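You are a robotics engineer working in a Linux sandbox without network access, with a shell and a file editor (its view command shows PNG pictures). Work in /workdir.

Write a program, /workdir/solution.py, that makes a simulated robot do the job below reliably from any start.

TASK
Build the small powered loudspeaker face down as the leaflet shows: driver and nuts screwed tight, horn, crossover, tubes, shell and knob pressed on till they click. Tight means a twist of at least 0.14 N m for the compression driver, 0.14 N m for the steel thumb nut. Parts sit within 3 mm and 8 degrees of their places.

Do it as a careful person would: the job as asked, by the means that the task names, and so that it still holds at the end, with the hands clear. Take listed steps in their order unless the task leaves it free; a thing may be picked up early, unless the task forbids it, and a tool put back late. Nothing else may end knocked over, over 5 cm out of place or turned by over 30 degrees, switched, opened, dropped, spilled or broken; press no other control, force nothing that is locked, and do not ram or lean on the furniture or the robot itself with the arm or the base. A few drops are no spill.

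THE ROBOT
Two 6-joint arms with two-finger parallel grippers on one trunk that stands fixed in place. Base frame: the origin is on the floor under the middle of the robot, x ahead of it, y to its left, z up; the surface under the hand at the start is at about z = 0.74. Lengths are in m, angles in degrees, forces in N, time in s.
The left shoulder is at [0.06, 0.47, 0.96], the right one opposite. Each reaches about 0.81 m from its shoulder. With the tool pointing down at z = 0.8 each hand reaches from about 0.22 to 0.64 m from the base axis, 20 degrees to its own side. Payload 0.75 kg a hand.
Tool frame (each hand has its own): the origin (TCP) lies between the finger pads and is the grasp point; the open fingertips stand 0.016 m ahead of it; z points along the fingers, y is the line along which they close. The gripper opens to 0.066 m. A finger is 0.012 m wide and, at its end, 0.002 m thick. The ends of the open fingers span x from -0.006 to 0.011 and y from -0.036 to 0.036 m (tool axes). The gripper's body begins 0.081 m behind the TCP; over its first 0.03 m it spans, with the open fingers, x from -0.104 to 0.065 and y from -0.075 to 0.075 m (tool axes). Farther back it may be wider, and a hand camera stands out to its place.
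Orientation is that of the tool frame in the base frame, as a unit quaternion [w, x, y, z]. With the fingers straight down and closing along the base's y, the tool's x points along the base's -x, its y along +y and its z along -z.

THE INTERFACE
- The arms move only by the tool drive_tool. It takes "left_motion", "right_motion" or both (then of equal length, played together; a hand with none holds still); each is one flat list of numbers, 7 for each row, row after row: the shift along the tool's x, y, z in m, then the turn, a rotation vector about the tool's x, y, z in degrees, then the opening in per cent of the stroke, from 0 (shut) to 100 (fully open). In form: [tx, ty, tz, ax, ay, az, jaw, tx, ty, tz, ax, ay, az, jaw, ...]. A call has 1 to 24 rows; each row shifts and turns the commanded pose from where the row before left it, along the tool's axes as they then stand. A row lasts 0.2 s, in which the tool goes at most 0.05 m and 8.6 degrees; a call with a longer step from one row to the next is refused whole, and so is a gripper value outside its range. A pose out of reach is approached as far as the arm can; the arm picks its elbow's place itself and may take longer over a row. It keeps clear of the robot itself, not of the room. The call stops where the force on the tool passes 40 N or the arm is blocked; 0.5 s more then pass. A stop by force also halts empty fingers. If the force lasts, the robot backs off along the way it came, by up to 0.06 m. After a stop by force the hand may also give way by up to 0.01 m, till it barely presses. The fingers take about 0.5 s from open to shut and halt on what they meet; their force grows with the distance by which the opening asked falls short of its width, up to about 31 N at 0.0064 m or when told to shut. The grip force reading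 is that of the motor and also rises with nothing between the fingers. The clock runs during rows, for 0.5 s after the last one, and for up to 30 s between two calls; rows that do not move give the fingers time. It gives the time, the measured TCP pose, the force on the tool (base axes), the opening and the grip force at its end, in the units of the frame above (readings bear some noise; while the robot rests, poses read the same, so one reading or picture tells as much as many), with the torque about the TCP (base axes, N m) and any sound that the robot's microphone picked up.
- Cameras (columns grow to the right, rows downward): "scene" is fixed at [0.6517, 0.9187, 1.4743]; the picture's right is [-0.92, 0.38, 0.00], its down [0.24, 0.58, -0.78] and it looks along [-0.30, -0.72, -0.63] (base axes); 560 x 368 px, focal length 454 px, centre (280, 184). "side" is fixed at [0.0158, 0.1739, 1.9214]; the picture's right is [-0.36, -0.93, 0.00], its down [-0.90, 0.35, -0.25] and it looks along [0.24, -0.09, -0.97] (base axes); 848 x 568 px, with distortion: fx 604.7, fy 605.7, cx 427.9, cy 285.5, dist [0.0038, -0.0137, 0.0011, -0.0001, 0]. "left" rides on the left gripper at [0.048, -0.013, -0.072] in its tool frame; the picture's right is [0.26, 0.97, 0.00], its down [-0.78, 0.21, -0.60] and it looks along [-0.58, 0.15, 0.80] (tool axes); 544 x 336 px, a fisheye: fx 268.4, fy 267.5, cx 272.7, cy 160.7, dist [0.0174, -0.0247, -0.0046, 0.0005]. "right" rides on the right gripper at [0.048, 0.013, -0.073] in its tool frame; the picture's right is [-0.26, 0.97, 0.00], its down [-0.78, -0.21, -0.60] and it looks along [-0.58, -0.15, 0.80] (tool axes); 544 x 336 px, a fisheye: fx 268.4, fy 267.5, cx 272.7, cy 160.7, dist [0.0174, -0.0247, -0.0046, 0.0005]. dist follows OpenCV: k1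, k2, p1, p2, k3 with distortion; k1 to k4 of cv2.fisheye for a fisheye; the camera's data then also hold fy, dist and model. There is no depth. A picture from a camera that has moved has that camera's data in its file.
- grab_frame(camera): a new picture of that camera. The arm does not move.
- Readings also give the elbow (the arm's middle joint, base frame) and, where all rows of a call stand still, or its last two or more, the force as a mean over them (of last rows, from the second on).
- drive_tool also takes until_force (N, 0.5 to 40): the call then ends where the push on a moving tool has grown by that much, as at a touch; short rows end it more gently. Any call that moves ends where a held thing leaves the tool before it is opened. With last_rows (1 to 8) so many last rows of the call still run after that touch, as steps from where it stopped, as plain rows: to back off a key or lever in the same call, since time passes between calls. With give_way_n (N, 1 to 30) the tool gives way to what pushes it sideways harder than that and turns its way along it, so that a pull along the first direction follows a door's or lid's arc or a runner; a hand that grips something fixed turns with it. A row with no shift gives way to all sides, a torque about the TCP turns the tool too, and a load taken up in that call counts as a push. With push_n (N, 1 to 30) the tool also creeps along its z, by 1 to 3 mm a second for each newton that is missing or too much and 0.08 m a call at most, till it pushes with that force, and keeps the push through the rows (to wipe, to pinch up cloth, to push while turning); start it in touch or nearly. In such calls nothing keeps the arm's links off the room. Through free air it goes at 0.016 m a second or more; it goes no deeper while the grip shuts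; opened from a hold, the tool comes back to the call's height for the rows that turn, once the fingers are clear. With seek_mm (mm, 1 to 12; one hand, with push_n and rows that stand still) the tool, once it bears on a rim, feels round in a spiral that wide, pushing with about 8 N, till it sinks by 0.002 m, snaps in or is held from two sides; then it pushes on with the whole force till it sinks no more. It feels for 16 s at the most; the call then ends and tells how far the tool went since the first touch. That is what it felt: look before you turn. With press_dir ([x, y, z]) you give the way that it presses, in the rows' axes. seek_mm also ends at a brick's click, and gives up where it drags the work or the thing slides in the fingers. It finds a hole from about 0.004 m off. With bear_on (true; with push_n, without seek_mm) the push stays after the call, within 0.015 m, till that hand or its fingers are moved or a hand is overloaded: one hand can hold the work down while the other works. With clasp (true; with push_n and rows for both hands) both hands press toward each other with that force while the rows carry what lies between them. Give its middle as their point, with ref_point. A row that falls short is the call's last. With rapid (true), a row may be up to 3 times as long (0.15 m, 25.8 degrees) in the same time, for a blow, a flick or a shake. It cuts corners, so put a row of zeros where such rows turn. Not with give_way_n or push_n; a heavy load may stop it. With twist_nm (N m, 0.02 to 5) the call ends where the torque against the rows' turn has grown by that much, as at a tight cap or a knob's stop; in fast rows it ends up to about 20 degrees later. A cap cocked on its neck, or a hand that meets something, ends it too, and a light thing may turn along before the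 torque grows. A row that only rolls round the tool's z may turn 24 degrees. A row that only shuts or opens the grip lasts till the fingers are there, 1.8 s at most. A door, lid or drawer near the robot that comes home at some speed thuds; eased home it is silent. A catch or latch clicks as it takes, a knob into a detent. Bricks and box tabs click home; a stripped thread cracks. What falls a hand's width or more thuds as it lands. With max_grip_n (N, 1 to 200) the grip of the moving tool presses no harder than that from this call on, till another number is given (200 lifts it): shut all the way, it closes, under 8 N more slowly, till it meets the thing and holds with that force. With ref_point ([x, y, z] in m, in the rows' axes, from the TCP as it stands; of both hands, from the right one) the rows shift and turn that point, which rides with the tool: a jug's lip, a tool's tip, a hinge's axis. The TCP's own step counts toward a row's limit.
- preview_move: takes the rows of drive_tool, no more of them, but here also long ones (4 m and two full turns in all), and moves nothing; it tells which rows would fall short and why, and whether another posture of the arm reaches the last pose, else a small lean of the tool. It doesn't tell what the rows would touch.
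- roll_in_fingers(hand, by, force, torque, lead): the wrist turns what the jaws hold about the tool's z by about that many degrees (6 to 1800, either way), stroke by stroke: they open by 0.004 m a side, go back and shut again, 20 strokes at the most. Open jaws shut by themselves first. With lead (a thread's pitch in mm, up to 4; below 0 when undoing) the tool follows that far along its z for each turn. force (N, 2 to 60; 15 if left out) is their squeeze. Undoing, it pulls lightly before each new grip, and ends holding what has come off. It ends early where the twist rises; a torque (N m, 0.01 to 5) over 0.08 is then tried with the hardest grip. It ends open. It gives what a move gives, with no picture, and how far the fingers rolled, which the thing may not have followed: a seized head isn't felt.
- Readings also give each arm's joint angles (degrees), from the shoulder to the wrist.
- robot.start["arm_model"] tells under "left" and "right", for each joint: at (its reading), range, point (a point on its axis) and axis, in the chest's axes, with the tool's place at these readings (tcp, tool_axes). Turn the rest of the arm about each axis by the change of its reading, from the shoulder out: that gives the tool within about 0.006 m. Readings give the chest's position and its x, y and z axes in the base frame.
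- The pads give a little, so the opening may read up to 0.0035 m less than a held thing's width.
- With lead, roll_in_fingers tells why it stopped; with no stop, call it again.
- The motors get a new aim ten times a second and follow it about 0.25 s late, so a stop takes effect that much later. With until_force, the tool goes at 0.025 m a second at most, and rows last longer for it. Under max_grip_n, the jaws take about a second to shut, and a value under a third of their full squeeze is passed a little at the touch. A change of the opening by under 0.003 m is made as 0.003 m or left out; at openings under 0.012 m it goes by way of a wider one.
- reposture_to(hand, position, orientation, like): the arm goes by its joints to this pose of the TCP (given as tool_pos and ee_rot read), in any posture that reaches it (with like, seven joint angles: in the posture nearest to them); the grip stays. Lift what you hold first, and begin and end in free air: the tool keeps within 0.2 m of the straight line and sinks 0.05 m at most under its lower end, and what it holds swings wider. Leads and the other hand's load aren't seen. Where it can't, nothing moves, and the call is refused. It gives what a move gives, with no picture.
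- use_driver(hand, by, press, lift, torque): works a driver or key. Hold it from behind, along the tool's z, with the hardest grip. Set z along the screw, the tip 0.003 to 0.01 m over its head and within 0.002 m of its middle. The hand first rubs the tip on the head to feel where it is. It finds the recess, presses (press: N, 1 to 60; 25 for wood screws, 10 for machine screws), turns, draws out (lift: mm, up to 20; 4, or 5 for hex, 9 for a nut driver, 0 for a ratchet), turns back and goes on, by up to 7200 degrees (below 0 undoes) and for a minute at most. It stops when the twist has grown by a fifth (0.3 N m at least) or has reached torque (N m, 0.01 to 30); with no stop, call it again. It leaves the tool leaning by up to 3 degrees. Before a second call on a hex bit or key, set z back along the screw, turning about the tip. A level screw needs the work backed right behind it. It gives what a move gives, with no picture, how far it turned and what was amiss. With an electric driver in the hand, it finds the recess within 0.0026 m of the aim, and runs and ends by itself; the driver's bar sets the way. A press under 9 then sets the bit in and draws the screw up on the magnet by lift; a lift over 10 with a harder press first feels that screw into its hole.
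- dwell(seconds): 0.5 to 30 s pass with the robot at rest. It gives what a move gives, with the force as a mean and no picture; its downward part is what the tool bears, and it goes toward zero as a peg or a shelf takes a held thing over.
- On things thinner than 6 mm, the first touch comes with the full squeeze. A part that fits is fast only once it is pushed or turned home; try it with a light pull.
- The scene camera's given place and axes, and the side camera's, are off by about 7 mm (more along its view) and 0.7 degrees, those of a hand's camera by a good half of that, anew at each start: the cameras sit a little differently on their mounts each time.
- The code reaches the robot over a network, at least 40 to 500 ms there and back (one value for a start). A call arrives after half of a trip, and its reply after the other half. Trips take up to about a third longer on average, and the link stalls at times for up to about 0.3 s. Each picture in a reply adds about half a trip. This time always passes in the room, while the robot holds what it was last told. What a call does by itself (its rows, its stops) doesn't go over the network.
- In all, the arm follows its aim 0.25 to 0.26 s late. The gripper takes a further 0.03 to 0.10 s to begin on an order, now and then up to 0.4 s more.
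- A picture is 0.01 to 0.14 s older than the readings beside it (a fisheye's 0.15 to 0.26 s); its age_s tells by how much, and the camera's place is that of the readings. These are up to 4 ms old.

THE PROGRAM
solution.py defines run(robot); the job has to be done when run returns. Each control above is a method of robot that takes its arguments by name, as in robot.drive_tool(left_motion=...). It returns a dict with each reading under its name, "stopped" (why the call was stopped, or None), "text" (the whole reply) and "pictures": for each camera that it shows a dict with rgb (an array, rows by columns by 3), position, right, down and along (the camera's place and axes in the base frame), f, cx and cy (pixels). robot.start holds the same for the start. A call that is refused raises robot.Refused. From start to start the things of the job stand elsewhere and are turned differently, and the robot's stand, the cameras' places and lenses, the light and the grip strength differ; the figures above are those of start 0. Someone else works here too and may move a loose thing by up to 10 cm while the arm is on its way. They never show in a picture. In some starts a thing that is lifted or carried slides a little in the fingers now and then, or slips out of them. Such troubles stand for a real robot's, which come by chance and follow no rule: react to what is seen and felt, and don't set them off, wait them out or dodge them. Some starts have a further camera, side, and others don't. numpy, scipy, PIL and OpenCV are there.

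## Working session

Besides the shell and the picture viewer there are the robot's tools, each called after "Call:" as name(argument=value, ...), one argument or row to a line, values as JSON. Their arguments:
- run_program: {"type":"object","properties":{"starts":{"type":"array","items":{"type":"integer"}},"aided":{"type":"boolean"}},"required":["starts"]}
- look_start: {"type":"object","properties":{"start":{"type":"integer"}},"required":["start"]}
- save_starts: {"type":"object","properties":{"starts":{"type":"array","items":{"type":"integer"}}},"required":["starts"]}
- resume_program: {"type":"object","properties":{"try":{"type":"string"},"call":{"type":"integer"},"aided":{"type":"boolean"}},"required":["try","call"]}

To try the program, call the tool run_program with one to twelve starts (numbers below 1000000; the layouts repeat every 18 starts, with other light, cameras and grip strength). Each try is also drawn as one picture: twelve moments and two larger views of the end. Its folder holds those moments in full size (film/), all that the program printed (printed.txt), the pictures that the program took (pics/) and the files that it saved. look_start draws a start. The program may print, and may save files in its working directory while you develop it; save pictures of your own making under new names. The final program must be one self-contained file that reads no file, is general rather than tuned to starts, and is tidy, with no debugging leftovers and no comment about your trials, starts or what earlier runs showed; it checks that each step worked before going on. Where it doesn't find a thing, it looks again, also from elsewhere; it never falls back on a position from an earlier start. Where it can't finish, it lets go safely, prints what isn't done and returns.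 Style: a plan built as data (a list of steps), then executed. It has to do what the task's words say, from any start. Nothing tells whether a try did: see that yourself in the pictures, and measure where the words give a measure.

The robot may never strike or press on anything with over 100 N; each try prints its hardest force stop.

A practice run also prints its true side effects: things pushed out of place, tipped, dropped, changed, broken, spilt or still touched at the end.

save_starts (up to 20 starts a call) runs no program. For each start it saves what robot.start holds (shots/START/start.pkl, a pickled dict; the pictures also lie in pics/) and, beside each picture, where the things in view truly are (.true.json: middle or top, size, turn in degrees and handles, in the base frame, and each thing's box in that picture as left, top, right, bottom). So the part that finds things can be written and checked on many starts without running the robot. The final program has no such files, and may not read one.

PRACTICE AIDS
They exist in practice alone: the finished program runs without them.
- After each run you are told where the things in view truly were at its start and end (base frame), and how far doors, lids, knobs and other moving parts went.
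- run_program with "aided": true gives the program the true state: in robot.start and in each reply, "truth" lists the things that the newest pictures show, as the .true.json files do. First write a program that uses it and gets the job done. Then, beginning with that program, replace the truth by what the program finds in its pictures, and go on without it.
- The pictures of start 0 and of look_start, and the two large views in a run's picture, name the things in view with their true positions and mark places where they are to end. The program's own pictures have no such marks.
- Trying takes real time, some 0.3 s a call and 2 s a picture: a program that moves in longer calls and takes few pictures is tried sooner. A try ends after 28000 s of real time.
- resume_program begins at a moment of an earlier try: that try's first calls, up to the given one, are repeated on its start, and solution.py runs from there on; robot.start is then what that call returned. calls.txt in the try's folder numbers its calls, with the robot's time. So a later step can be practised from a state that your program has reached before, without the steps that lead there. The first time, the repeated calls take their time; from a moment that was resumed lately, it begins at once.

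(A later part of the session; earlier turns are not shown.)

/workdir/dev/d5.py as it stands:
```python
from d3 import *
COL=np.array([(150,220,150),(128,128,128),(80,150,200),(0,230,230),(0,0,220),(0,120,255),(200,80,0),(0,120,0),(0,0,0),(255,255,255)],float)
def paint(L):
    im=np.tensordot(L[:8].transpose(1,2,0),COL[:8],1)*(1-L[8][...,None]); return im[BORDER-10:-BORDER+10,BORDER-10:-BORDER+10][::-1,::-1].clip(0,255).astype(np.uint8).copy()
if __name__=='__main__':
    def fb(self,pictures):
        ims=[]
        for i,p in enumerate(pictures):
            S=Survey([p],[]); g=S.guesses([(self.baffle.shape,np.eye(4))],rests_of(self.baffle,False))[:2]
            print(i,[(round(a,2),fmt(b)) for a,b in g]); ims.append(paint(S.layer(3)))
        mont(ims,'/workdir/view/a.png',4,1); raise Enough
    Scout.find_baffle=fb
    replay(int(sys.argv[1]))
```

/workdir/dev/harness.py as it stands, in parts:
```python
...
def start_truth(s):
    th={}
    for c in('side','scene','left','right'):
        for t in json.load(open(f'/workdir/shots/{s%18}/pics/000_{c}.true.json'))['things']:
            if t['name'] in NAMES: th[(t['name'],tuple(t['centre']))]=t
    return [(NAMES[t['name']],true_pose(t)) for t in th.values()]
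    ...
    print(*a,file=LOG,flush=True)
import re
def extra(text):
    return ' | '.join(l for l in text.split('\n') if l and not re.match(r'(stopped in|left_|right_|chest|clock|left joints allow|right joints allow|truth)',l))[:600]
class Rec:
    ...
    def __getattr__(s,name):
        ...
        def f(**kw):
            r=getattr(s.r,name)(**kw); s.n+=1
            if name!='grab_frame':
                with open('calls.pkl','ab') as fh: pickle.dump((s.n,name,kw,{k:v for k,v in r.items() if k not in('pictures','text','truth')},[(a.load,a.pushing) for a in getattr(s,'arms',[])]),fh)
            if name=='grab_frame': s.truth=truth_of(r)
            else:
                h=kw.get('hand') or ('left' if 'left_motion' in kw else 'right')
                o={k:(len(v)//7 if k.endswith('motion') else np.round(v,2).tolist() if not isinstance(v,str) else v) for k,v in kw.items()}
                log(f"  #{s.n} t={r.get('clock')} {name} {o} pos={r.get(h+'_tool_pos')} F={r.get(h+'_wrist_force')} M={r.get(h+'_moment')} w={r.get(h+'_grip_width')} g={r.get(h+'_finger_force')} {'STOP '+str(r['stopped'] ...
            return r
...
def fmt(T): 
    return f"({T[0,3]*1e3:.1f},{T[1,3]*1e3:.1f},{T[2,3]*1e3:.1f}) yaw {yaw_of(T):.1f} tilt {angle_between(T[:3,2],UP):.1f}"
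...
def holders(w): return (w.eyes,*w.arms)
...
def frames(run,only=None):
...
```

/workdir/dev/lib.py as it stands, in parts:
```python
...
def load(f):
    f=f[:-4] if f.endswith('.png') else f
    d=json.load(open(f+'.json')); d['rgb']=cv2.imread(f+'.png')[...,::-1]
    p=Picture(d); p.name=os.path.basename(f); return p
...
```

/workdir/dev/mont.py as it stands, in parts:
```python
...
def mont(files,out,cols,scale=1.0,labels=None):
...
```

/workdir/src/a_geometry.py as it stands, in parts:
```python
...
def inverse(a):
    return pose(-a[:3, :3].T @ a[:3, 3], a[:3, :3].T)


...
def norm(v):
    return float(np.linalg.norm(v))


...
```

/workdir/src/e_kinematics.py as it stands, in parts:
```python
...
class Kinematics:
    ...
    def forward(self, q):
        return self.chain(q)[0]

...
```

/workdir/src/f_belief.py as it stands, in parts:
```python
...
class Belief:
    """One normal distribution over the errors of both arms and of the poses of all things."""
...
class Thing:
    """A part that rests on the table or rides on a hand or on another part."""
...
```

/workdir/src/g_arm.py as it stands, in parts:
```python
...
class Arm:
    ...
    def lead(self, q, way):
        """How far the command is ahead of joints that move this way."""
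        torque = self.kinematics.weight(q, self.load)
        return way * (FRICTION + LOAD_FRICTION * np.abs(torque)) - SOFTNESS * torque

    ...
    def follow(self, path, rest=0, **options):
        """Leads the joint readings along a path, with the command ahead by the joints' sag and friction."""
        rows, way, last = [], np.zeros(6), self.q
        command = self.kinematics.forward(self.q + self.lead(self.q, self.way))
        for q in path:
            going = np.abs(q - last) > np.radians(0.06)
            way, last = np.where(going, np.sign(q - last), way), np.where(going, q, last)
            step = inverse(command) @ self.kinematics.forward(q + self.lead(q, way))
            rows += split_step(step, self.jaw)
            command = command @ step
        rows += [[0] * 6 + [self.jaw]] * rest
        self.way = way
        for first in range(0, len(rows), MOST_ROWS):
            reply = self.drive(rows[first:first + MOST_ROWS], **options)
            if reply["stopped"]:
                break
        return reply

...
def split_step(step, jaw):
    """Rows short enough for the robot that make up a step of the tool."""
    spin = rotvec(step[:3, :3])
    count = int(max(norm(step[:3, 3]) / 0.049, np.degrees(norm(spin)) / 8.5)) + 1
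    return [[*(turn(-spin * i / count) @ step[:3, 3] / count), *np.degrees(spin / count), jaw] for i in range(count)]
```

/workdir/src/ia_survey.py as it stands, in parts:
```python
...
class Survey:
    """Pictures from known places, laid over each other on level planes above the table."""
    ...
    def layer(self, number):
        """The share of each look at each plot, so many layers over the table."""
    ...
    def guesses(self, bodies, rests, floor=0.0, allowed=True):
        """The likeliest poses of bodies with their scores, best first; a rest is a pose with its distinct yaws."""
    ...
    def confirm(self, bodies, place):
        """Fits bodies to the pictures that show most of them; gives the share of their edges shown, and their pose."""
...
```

Call:
run_program(
  starts=[18,19,20,21],
  aided=true,
)

```text
start 18: the simulator could not run this start; take another

start 19: the program ran to its end; ended at 1155 s after 572 calls; force stops 0; side effects: none; picture: runs/019_start19/film.png
truly, at the start (base frame, m): speaker baffle middle [0.44, 0.03, 0.759], turned -90.0 degrees; woofer middle [0.509, -0.199, 0.768], turned -97.0 degrees; amplifier plate middle [0.556, -0.378, 0.756], turned -14.0 degrees; tweeter horn middle [0.366, -0.191, 0.762], turned -158.0 degrees; compression driver middle [0.297, -0.333, 0.754], turned -109.0 degrees; crossover board middle [0.283, -0.468, 0.75], turned -180.0 degrees; red port tube middle [0.26, -0.208, 0.753], turned -155.0 degrees; red port tube middle [0.231, -0.045, 0.753], turned 16.0 degrees; rear shell middle [0.439, 0.389, 0.795], turned 110.0 degrees; steel thumb nut middle [0.279, 0.116, 0.751], turned 172.0 degrees; steel thumb nut middle [0.274, -0.134, 0.751], turned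 -17.0 degrees; steel thumb nut middle [0.303, -0.08, 0.751], turned 109.0 degrees; steel thumb nut middle [0.369, -0.297, 0.751], turned -109.0 degrees; yellow volume knob middle [0.215, -0.399, 0.748], turned 170.0 degrees; leaflet middle [0.716, 0.031, 0.873], turned -93.0 degrees
truly, at the end (base frame, m): speaker baffle middle [0.376, 0.019, 0.759], turned -80.0 degrees; woofer middle [0.364, 0.087, 0.788], turned -80.0 degrees; amplifier plate middle [0.556, -0.378, 0.756], turned -14.0 degrees; tweeter horn middle [0.366, -0.191, 0.762], turned -158.0 degrees; compression driver middle [0.297, -0.333, 0.754], turned -109.0 degrees; crossover board middle [0.283, -0.468, 0.75], turned -180.0 degrees; red port tube middle [0.26, -0.208, 0.753], turned -155.0 degrees; red port tube middle [0.231, -0.045, 0.753], turned 16.0 degrees; rear shell middle [0.439, 0.389, 0.795], turned 110.0 degrees; steel thumb nut middle [0.253, 0.11, 0.751], turned 168.0 degrees; steel thumb nut middle [0.274, -0.134, 0.751], turned -17.0 degrees; steel thumb nut middle [0.287, -0.085, 0.751], turned 115.0 degrees; steel thumb nut middle [0.369, -0.297, 0.751], turned -109.0 degrees; yellow volume knob middle [0.215, -0.399, 0.748], turned 170.0 degrees; bench power supply volts knob middle [0.78, -0.506, 0.814], turned to 0.0 degrees (shut 0.0, open 270.0); power button middle [0.786, -0.503, 0.769], slid to -0.0 (shut 0.0, open 0.002)
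truly, parts that move: bench power supply amps knob turns from 0 (shut) to 270 (open) degrees: 0 at the start, 0 to 0 on the way, 0 at the end; bench power supply volts knob turns from 0 (shut) to 270 (open) degrees: 0 at the start, 0 to 0 on the way, 0 at the end; power button slides from 0 (shut) to 2 (open) mm: -0 at the start, -0 to -0 on the way, -0 at the end
first woofer nut: a nut is missing
first woofer nut: a nut is missing
first woofer nut: a nut is missing
first woofer nut: a nut is missing
first woofer nut: a nut is missing
first woofer nut: a nut is missing
first woofer nut: a nut is missing
first woofer nut: a nut is missing
crash

start 20: the program ran to its end; ended at 1435 s after 671 calls; force stops 0; side effects: none; picture: runs/019_start20/film.png
truly, at the start (base frame, m): speaker baffle middle [0.5, 0.069, 0.759], turned -91.0 degrees; woofer middle [0.55, -0.16, 0.768], turned -87.0 degrees; amplifier plate middle [0.635, -0.361, 0.756], turned -168.0 degrees; tweeter horn middle [0.387, -0.139, 0.762], turned -86.0 degrees; compression driver middle [0.371, -0.296, 0.754], turned -139.0 degrees; crossover board middle [0.401, -0.422, 0.75], turned -99.0 degrees; red port tube middle [0.247, 0.205, 0.753], turned 17.0 degrees; red port tube middle [0.306, 0.065, 0.753], turned -73.0 degrees; rear shell middle [0.517, 0.45, 0.795], turned -180.0 degrees; steel thumb nut middle [0.296, -0.006, 0.751], turned -39.0 degrees; steel thumb nut middle [0.33, 0.241, 0.751], turned -101.0 degrees; steel thumb nut middle [0.454, 0.302, 0.751], turned -29.0 degrees; steel thumb nut middle [0.329, 0.342, 0.751], turned 172.0 degrees; yellow volume knob middle [0.369, 0.071, 0.748], turned -51.0 degrees
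truly, at the end (base frame, m): speaker baffle middle [0.359, 0.054, 0.759], turned -81.0 degrees; woofer middle [0.349, 0.121, 0.788], turned -80.0 degrees; amplifier plate middle [0.635, -0.361, 0.756], turned -168.0 degrees; tweeter horn middle [0.387, -0.139, 0.762], turned -86.0 degrees; compression driver middle [0.371, -0.296, 0.754], turned -139.0 degrees; crossover board middle [0.401, -0.422, 0.75], turned -99.0 degrees; red port tube middle [0.305, 0.352, 0.753], turned 4.0 degrees; red port tube middle [0.379, 0.621, 0.753], turned 169.0 degrees; rear shell middle [0.517, 0.45, 0.795], turned -180.0 degrees; steel thumb nut middle [0.264, -0.011, 0.751], turned -58.0 degrees; steel thumb nut middle [0.33, 0.241, 0.751], turned -101.0 degrees; steel thumb nut middle [0.448, 0.305, 0.751], turned -32.0 degrees; steel thumb nut middle [0.33, 0.342, 0.751], turned 172.0 degrees; yellow volume knob middle [0.476, 0.278, 0.748], turned -170.0 degrees; bench power supply volts knob middle [0.83, -0.456, 0.814], turned to 0.0 degrees (shut 0.0, open 270.0); bench power supply amps knob middle [0.823, -0.52, 0.814], turned to 0.0 degrees (shut 0.0, open 270.0)
truly, parts that move: bench power supply amps knob turns from 0 (shut) to 270 (open) degrees: 0 at the start, 0 to 0 on the way, 0 at the end; bench power supply volts knob turns from 0 (shut) to 270 (open) degrees: 0 at the start, 0 to 0 on the way, 0 at the end; power button slides from 0 (shut) to 2 (open) mm: -0 at the start, -0 to -0 on the way, -0 at the end
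first woofer nut: there is no way to bring the nut
first woofer nut: a nut is missing
first woofer nut: a nut is missing
first woofer nut: a nut is missing
first woofer nut: a nut is missing
first woofer nut: a nut is missing
first woofer nut: a nut is missing
first woofer nut: there is no way to bring the nut
crash

start 21: the program ran to its end; ended at 1248 s after 593 calls; force stops 0; side effects: none; picture: runs/019_start21/film.png
truly, at the start (base frame, m): speaker baffle middle [0.505, 0.046, 0.759], turned -84.0 degrees; woofer middle [0.578, -0.21, 0.768], turned -85.0 degrees; amplifier plate middle [0.587, -0.415, 0.756], turned 105.0 degrees; tweeter horn middle [0.447, -0.199, 0.762], turned -80.0 degrees; compression driver middle [0.344, -0.31, 0.754], turned 80.0 degrees; crossover board middle [0.407, -0.502, 0.75], turned -120.0 degrees; red port tube middle [0.354, 0.046, 0.753], turned -27.0 degrees; red port tube middle [0.282, -0.04, 0.753], turned -101.0 degrees; rear shell middle [0.428, 0.361, 0.795], turned -2.0 degrees; steel thumb nut middle [0.275, 0.083, 0.751], turned 138.0 degrees; steel thumb nut middle [0.296, 0.195, 0.751], turned 164.0 degrees; steel thumb nut middle [0.309, -0.107, 0.751], turned 106.0 degrees; steel thumb nut middle [0.331, -0.162, 0.751], turned 162.0 degrees; yellow volume knob middle [0.348, -0.22, 0.748], turned -84.0 degrees
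truly, at the end (base frame, m): speaker baffle middle [0.419, 0.021, 0.759], turned -74.0 degrees; woofer middle [0.4, 0.085, 0.788], turned -73.0 degrees; amplifier plate middle [0.587, -0.415, 0.756], turned 105.0 degrees; tweeter horn middle [0.447, -0.199, 0.762], turned -80.0 degrees; compression driver middle [0.344, -0.31, 0.754], turned 80.0 degrees; crossover board middle [0.407, -0.502, 0.75], turned -120.0 degrees; red port tube middle [0.42, 0.551, 0.753], turned 150.0 degrees; red port tube middle [0.282, -0.04, 0.753], turned -101.0 degrees; rear shell middle [0.428, 0.361, 0.795], turned -2.0 degrees; steel thumb nut middle [0.275, 0.083, 0.751], turned 138.0 degrees; steel thumb nut middle [0.296, 0.195, 0.751], turned 164.0 degrees; steel thumb nut middle [0.309, -0.107, 0.751], turned 106.0 degrees; steel thumb nut middle [0.331, -0.162, 0.751], turned 162.0 degrees; yellow volume knob middle [0.348, -0.22, 0.748], turned -84.0 degrees; bench power supply volts knob middle [0.829, -0.506, 0.814], turned to 0.0 degrees (shut 0.0, open 270.0); power button middle [0.836, -0.503, 0.769], slid to -0.0 (shut 0.0, open 0.002)
truly, parts that move: bench power supply amps knob turns from 0 (shut) to 270 (open) degrees: 0 at the start, 0 to 0 on the way, 0 at the end; bench power supply volts knob turns from 0 (shut) to 270 (open) degrees: 0 at the start, 0 to 0 on the way, 0 at the end; power button slides from 0 (shut) to 2 (open) mm: -0 at the start, -0 to -0 on the way, -0 at the end
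first woofer nut: a nut is missing
first woofer nut: a nut is missing
first woofer nut: a nut is missing
first woofer nut: a nut is missing
first woofer nut: a nut is missing
first woofer nut: a nut is missing
first woofer nut: a nut is missing
first woofer nut: a nut is missing
crash
```

```bash
cd /workdir; for s in 19 20 21; do echo == $s; grep -E "SURVEY|TROUBLE|struck|^found nut|candidates nut|again" runs/019_start$s/log.txt | cut -c1-170 | head -24; done
```

```text
== 19
  again 0.83
  again 0.79
  again 0.85
  again 0.85
  again 0.74
  again 0.8
  again 0.8
  again 0.82
  candidates nut [(0.92, 0.37), (0.91, 0.32), (0.89, 0.38), (0.89, 0.25), (0.88, 0.18)]
  again 0.4
  candidates nut [(0.92, 0.37), (0.91, 0.32), (0.89, 0.38), (0.89, 0.25), (0.88, 0.18)]
  again 0.4
  candidates nut [(0.92, 0.37), (0.91, 0.32), (0.89, 0.38), (0.89, 0.25), (0.88, 0.18)]
  again 0.4
  candidates nut [(0.92, 0.37), (0.91, 0.32), (0.89, 0.38), (0.89, 0.25), (0.88, 0.18)]
  again 0.4
  again 0.5
  candidates nut [(0.92, 0.33), (0.92, 0.32), (0.9, 0.38), (0.88, 0.26), (0.88, 0.16)]
  again 0.39
  candidates nut [(0.92, 0.33), (0.92, 0.32), (0.9, 0.38), (0.88, 0.26), (0.88, 0.16)]
  again 0.39
  candidates nut [(0.92, 0.33), (0.92, 0.32), (0.9, 0.38), (0.88, 0.26), (0.88, 0.16)]
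  again 0.39
  candidates nut [(0.92, 0.33), (0.92, 0.32), (0.9, 0.38), (0.88, 0.26), (0.88, 0.16)]
== 20
  again 0.81
  again 0.73
  again 0.8
  again 0.78
  again 0.74
  again 0.71
  again 0.84
  again 0.8
  candidates nut [(0.94, 0.22), (0.94, 0.29), (0.92, 0.36), (0.9, 0.25), (0.9, 0.22)]
  again 0.38
  candidates nut [(0.94, 0.22), (0.94, 0.29), (0.92, 0.36), (0.9, 0.25), (0.9, 0.22)]
  again 0.38
  candidates nut [(0.94, 0.22), (0.94, 0.29), (0.92, 0.36), (0.9, 0.25), (0.9, 0.22)]
  again 0.38
  candidates nut [(0.94, 0.22), (0.94, 0.29), (0.92, 0.36), (0.9, 0.25), (0.9, 0.22)]
  again 0.38
  again 0.79
  candidates nut [(0.94, 0.32), (0.94, 0.31), (0.93, 0.41), (0.9, 0.26), (0.9, 0.22)]
  again 0.42
  candidates nut [(0.94, 0.32), (0.94, 0.31), (0.93, 0.41), (0.9, 0.26), (0.9, 0.22)]
  again 0.42
  candidates nut [(0.94, 0.32), (0.94, 0.31), (0.93, 0.41), (0.9, 0.26), (0.9, 0.22)]
  again 0.42
  candidates nut [(0.94, 0.32), (0.94, 0.31), (0.93, 0.41), (0.9, 0.26), (0.9, 0.22)]
== 21
  again 0.8
  again 0.82
  again 0.84
  again 0.82
  again 0.78
  again 0.75
  again 0.9
  again 0.8
  candidates nut [(0.9, 0.25), (0.9, 0.22), (0.89, 0.21), (0.89, 0.24), (0.87, 0.32)]
  candidates nut [(0.9, 0.25), (0.9, 0.22), (0.89, 0.21), (0.89, 0.24), (0.87, 0.32)]
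  candidates nut [(0.9, 0.25), (0.9, 0.22), (0.89, 0.21), (0.89, 0.24), (0.87, 0.32)]
  candidates nut [(0.9, 0.25), (0.9, 0.22), (0.89, 0.21), (0.89, 0.24), (0.87, 0.32)]
  again 0.79
  candidates nut [(0.9, 0.25), (0.9, 0.23), (0.89, 0.27), (0.89, 0.23), (0.88, 0.22)]
  candidates nut [(0.9, 0.25), (0.9, 0.23), (0.89, 0.27), (0.89, 0.23), (0.88, 0.22)]
  candidates nut [(0.9, 0.25), (0.9, 0.23), (0.89, 0.27), (0.89, 0.23), (0.88, 0.22)]
  candidates nut [(0.9, 0.25), (0.9, 0.23), (0.89, 0.27), (0.89, 0.23), (0.88, 0.22)]
  candidates nut [(0.92, 0.32), (0.91, 0.24), (0.91, 0.21), (0.91, 0.3), (0.9, 0.35)]
  again 0.37
  candidates nut [(0.92, 0.32), (0.91, 0.24), (0.91, 0.21), (0.91, 0.3), (0.9, 0.35)]
  again 0.37
  candidates nut [(0.92, 0.32), (0.91, 0.24), (0.91, 0.21), (0.91, 0.3), (0.9, 0.35)]
  again 0.37
  candidates nut [(0.92, 0.32), (0.91, 0.24), (0.91, 0.21), (0.91, 0.3), (0.9, 0.35)]
```

```bash
cd /workdir/runs; for s in 19 20 21; do echo == $s; ls -l --time-style=full-iso 019_start$s/cp*.pkl 019_start$s/log.txt 019_start$s/room.png 019_start$s/film.png | awk '{print substr($7,1,8),$9}' | tr '\n' ' '; echo; ls -l --time-style=full-iso 019_start$s/fit/*.jpg | awk '{print substr($7,1,8),substr($9,length($9)-13)}' | awk 'NR%18==1' | tr '\n' ' '; echo; ls 019_start$s/fit/*.jpg | wc -l; done; ls -la --time-style=full-iso 019_start18; nproc; free -m
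```

```text
== 19
03:26:31 019_start19/cp118.pkl 03:26:59 019_start19/cp130.pkl 03:27:45 019_start19/cp156.pkl 00:00:00 019_start19/film.png 03:42:18 019_start19/log.txt 03:26:31 019_start19/room.png 
03:18:40 /0000_left.jpg 03:20:36 /0039_left.jpg 03:22:17 0076_right.jpg 03:26:18 /0111_left.jpg 03:28:08 /0167_left.jpg 03:29:21 0206_right.jpg 03:30:46 0244_right.jpg 03:32:23 /0285_left.jpg 03:33:35 0324_right.jpg 03:34:57 0362_right.jpg 03:36:34 /0403_left.jpg 03:37:46 0442_right.jpg 03:39:07 0482_right.jpg 03:40:41 /0523_left.jpg 03:41:53 0562_right.jpg 
258
== 20
03:26:41 019_start20/cp117.pkl 03:29:11 019_start20/cp180.pkl 03:30:51 019_start20/cp231.pkl 00:00:00 019_start20/film.png 03:47:01 019_start20/log.txt 03:26:41 019_start20/room.png 
03:18:40 /0000_left.jpg 03:20:38 /0038_left.jpg 03:22:21 0075_right.jpg 03:26:26 /0110_left.jpg 03:28:47 /0168_left.jpg 03:30:20 0215_right.jpg 03:31:52 0261_right.jpg 03:33:30 /0302_left.jpg 03:34:44 /0340_left.jpg 03:36:13 0381_right.jpg 03:37:27 0419_right.jpg 03:39:05 /0460_left.jpg 03:40:33 /0500_left.jpg 03:41:46 0539_right.jpg 03:43:14 0579_right.jpg 03:45:03 /0620_left.jpg 03:46:22 0659_right.jpg 
295
== 21
03:26:31 019_start21/cp117.pkl 03:27:33 019_start21/cp144.pkl 03:28:25 019_start21/cp173.pkl 00:00:00 019_start21/film.png 03:43:10 019_start21/log.txt 03:26:31 019_start21/room.png 
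03:18:40 /0000_left.jpg 03:20:34 /0038_left.jpg 03:22:15 0075_right.jpg 03:26:17 /0110_left.jpg 03:28:06 0161_right.jpg 03:29:29 0207_right.jpg 03:31:07 /0248_left.jpg 03:32:22 0287_right.jpg 03:33:47 0327_right.jpg 03:35:19 /0368_left.jpg 03:36:34 0407_right.jpg 03:37:56 0447_right.jpg 03:39:32 /0488_left.jpg 03:40:45 0527_right.jpg 03:42:08 0567_right.jpg 
265
total 150332
drwxr-xr-x  5 agent agent     4096 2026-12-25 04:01:58.973766704 +0000 .
drwxr-xr-x 56 agent agent     4096 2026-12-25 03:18:39.553671697 +0000 ..
drwxr-xr-x  2 agent agent    65536 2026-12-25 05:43:31.273989373 +0000 .link
-rw-r--r--  1 agent agent  1218319 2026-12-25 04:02:12.824454055 +0000 calls.pkl
-rw-r--r--  1 agent agent 13764790 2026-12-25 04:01:58.977766704 +0000 cp1011.pkl
-rw-r--r--  1 agent agent 13986742 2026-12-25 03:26:38.105689188 +0000 cp117.pkl
-rw-r--r--  1 agent agent 13604082 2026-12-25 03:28:16.277692776 +0000 cp163.pkl
-rw-r--r--  1 agent agent 13731740 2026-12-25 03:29:32.361695557 +0000 cp202.pkl
-rw-r--r--  1 agent agent 13442360 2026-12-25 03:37:31.618038752 +0000 cp408.pkl
-rw-r--r--  1 agent agent 13627637 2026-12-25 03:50:00.345740439 +0000 cp736.pkl
-rw-r--r--  1 agent agent 14402909 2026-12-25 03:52:02.805744915 +0000 cp780.pkl
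-rw-r--r--  1 agent agent 14220756 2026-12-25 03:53:29.673748090 +0000 cp814.pkl
-rw-r--r--  1 agent agent 14099444 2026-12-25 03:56:31.417754732 +0000 cp890.pkl
-rw-r--r--  1 agent agent 13691306 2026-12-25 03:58:38.509759377 +0000 cp939.pkl
-rw-r--r--  1 agent agent 13789935 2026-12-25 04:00:25.589763291 +0000 cp976.pkl
drwxr-xr-x  2 agent agent    20480 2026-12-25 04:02:13.881767249 +0000 fit
-rw-r--r--  1 agent agent   168186 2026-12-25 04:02:13.884472162 +0000 log.txt
drwxr-xr-x  2 agent agent    20480 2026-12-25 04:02:13.776133079 +0000 pics
-rw-r--r--  1 agent agent      147 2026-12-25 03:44:25.202086191 +0000 printed.txt
-rw-r--r--  1 agent agent    27026 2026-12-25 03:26:38.094923305 +0000 room.png
-rw-r--r--  1 agent agent      175 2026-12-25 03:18:39.560691188 +0000 solution.py
2
               total        used        free      shared  buff/cache   available
Mem:            3984         371        2960          13         878        3613
Swap:              0           0           0
```

```bash
cd /workdir; tail -8 runs/019_start18/log.txt | cut -c1-260; cat runs/019_start18/printed.txt; ls -la --time-style=full-iso runs/019_start18/.link | tail -5;  grep -E "SURVEY|TROUBLE|struck|CHECK" runs/019_start18/log.txt | cut -c1-170
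```

```text
  #1014 look right 0.0s ampl:0.79/294[3,1,1,-0d]
  #1015 t=1972.9 drive_tool {'right_motion': 5} pos=[0.417, -0.4136, 0.7923] F=[0.8, 0.4, 0.6] M=[0.0, 0.07, 0.01] w=0.0619 g=0.1  
  #1016 look right 0.0s ampl:0.82/333[3,1,1,-0d]
  #1017 t=1975.4 drive_tool {'right_motion': 7} pos=[0.4134, -0.3912, 0.7717] F=[0.6, 0.1, 1.3] M=[0.02, 0.04, 0.01] w=0.0619 g=0.0  
  #1018 t=1977.0 drive_tool {'right_motion': 1, 'max_grip_n': 200} pos=[0.4132, -0.3908, 0.7713] F=[1.8, -1.4, 4.6] M=[-0.18, 0.21, 0.13] w=0.0434 g=32.4  
  #1019 t=1978.7 drive_tool {'right_motion': 5} pos=[0.4124, -0.3919, 0.8007] F=[1.7, -1.0, -4.4] M=[-0.05, 0.0, -0.02] w=0.0434 g=33.0  
  #1020 look right 0.1s ampl:0.80/394[3,1,1,0d tilt 0/0]
seat right amplifier plate (0.0,0.0,82.0) yaw 0.0 tilt 0.0
first woofer nut: a nut is missing
second woofer nut: the fingers did not close on the nut
second woofer nut: the fingers did not close on the nut
-rw-r--r-- 1 agent agent   555 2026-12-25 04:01:25.680451965 +0000 call998
-rw-r--r-- 1 agent agent   572 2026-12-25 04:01:28.884625334 +0000 call999
-rw-r--r-- 1 agent agent     4 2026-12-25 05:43:31.273989373 +0000 end
-rw-r--r-- 1 agent agent     5 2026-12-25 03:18:39.891525548 +0000 pid
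-rw-r--r-- 1 agent agent     0 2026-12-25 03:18:40.857671745 +0000 up
SURVEY baf3/-0 she6/-0 amp3/-0 woo3/-0 cro2/-0 hor3/-0 dri2 tub2 tub2 kno3 ['nut', 'nut', 'nut', 'nut']
CHECKPOINT 117 wrapped woofer
CHECKPOINT 163 wrapped woofer
CHECKPOINT 202 wrapped first woofer nut
TROUBLE first woofer nut a nut is missing
CHECKPOINT 408 wrapped second woofer nut
TROUBLE second woofer nut the fingers did not close on the nut
TROUBLE second woofer nut the fingers did not close on the nut
struck off tube [np.float64(0.32629983040137733)]
CHECKPOINT 736 wrapped crossover
CHECKPOINT 780 wrapped horn
CHECKPOINT 814 wrapped compression driver
CHECKPOINT 890 wrapped first port tube
CHECKPOINT 939 wrapped second port tube
CHECKPOINT 976 wrapped rear shell
CHECKPOINT 1011 wrapped amplifier plate
```

```bash
cd /workdir/runs/019_start18; ls -lat --time-style=full-iso .link | head -8; cat calls.txt 2>/dev/null | tail -3; ls; cat printed.txt | tail -3
```

```text
total 8524
drwxr-xr-x 2 agent agent 65536 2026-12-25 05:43:31.273989373 +0000 .
-rw-r--r-- 1 agent agent     4 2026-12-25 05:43:31.273989373 +0000 end
-rw-r--r-- 1 agent agent    66 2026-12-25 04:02:12.827581955 +0000 call1020
-rw-r--r-- 1 agent agent   555 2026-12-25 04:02:11.082301549 +0000 call1019
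-rw-r--r-- 1 agent agent   119 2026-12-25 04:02:09.624480386 +0000 call1018
-rw-r--r-- 1 agent agent   938 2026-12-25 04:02:07.929500847 +0000 call1017
-rw-r--r-- 1 agent agent    66 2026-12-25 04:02:06.959608625 +0000 call1016
calls.pkl
cp1011.pkl
cp117.pkl
cp163.pkl
cp202.pkl
cp408.pkl
cp736.pkl
cp780.pkl
cp814.pkl
cp890.pkl
cp939.pkl
cp976.pkl
fit
log.txt
pics
printed.txt
room.png
solution.py
first woofer nut: a nut is missing
second woofer nut: the fingers did not close on the nut
second woofer nut: the fingers did not close on the nut
```

```bash
cd /workdir/dev; cat > rp.py <<'E'
"""offline replay of a run's replies from a checkpoint: rp.py run cpN"""
from harness import *
import harness,faulthandler
class End(Exception): pass
class Tape:
    Refused=End
    def __init__(s,run,n):
        s.run,s.n,s.calls,s.truth=run,n,{},[]
        with open(f'/workdir/runs/{run}/calls.pkl','rb') as fh:
            try:
                while 1: c=pickle.load(fh); s.calls[c[0]]=c
            except EOFError: pass
    def grab_frame(s,camera):
        s.n+=1; f=f'/workdir/runs/{s.run}/fit/{s.n:04d}.pkl'
        if not os.path.exists(f): raise End(s.n)
        d=pickle.load(open(f,'rb')); s.truth=d[5]; return {'pictures':{camera:d[6]}}
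    def drive_tool(s,**kw):
        s.n+=1
        if s.n not in s.calls: raise End(s.n)
        return dict(s.calls[s.n][3],text=s.calls[s.n][3].get('text',''))
def tape(run,n,verbose=True):
    os.makedirs('/tmp/rp',exist_ok=True); os.chdir('/tmp/rp'); harness.log=print if verbose else lambda *a:None
    w=pickle.load(open(f'/workdir/runs/{run}/cp{n}.pkl','rb')); r=Tape(run,n)
    for o in holders(w): o.robot=r
    return w
if __name__=='__main__':
    faulthandler.dump_traceback_later(100,exit=True)
    w=tape(sys.argv[1],int(sys.argv[2])); w.fit(PLAN[len(w.done):])
E
ulimit -v 3000000; time OMP_NUM_THREADS=1 python3 rp.py 019_start18 1011 2>&1 | tail -22 | cut -c1-200; dmesg 2>/dev/null | tail -3
```

```text
Timeout (0:01:40)!
Thread 0x00007f90f46a4780 (most recent call first):
  File "/workdir/src/g_arm.py", line 192 in split_step
  File "/workdir/src/g_arm.py", line 99 in follow
  File "/workdir/src/g_arm.py", line 136 in move
  File "/workdir/src/l_mover.py", line 18 in go
  File "/workdir/src/l_mover.py", line 39 in fly
  File "/workdir/src/l_mover.py", line 51 in travel
  File "/workdir/src/m_worker.py", line 167 in align
  File "/workdir/src/m_worker.py", line 193 in seat
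  File "/workdir/dev/harness.py", line 89 in wrapped
  File "/workdir/src/m_worker.py", line 239 in bring
  File "/workdir/src/m_worker.py", line 318 in fit
  File "/workdir/dev/harness.py", line 89 in wrapped
  File "/workdir/dev/rp.py", line 28 in <module>
real	1m40.785s
user	1m37.137s
sys	0m2.901s
```

```bash
cd /workdir/dev; python3 - <<'E'
p='/workdir/src/g_arm.py'; s=open(p).read()
s=s.replace("""            step = inverse(command) @ self.kinematics.forward(q + self.lead(q, way))
            rows += split_step(step, self.jaw)
            command = command @ step
""","""            before, command = command, self.kinematics.forward(q + self.lead(q, way))
            rows += split_step(inverse(before) @ command, self.jaw)
""")
open(p,'w').write(s)
p='/workdir/dev/harness.py'; s=open(p).read()
s=s.replace("            r=getattr(s.r,name)(**kw); s.n+=1\n","""            signal.setitimer(signal.ITIMER_VIRTUAL,0)
            if s.n>LIMIT[0]: raise RuntimeError('call limit')
            r=getattr(s.r,name)(**kw); s.n+=1; signal.setitimer(signal.ITIMER_VIRTUAL,200)
""").replace("import re\n","""import re,signal
LIMIT=[1500]
def _dog(*a): raise RuntimeError('watchdog')
try: signal.signal(signal.SIGVTALRM,_dog)
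except ValueError: pass
""").replace("if k not in('pictures','text','truth')}","if k not in('pictures','truth')}")
open(p,'w').write(s)
E
cat > d11.py <<'E'
from d5 import *
def survey_of(run,upto):
    P=[]
    for F in frames(run,range(upto+1)):
        p=F.picture; p.pose=F.camera; p.fingers=F.fingers; P.append(p)
    B=Belief(); T=[]
    for k,pl,*_ in F.things: t=Thing(B,k,HANDLING[k]); t.put(None,pl,ON_TABLE); T.append(t)
    return P,T
if __name__=='__main__':
    run=sys.argv[1]; P,T=survey_of(run,int(sys.argv[2])); S=Survey(P,T); B=[(SHAPES['nut'],np.eye(4))]; tr=[T for k,T in start_truth(int(run.split('start')[1])) if k=='nut']
    for i,(a,G) in enumerate(S.guesses(B,[(np.eye(4),[0])])[:40]):
        d=min(norm((G-T)[:2,3]) for T in tr)
        if i<6 or d<.02: print(i,round(a,2),fmt(G),round(d*1e3),round(S.confirm(B,G)[0],2))
    ims=[cv2.resize(paint(S.layer(4)),(544,336))]+[p.rgb.astype(np.uint8)[...,::-1] for p in P[:12]]
    mont(ims,'/workdir/view/a.png',4,.7)
E
OMP_NUM_THREADS=1 python3 d11.py 019_start21 56
```

```text
0 0.84 (836.0,-492.0,740.0) yaw 0.0 tilt 0.0 603 0.29
1 0.81 (828.0,-552.0,740.0) yaw 0.0 tilt 0.0 632 0.41
2 0.78 (652.0,132.0,740.0) yaw 0.0 tilt 0.0 362 0.18
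3 0.78 (656.0,40.0,740.0) yaw 0.0 tilt 0.0 377 0.23
4 0.76 (660.0,-52.0,740.0) yaw 0.0 tilt 0.0 347 0.21
5 0.76 (832.0,600.0,740.0) yaw 0.0 tilt 0.0 672 0.14
7 0.75 (292.0,192.0,740.0) yaw 0.0 tilt 0.0 5 0.59
11 0.73 (268.0,80.0,740.0) yaw 0.0 tilt 0.0 8 0.38
17 0.69 (304.0,-108.0,740.0) yaw 0.0 tilt 0.0 5 0.39
20 0.67 (324.0,-164.0,740.0) yaw 0.0 tilt 0.0 7 0.6
```

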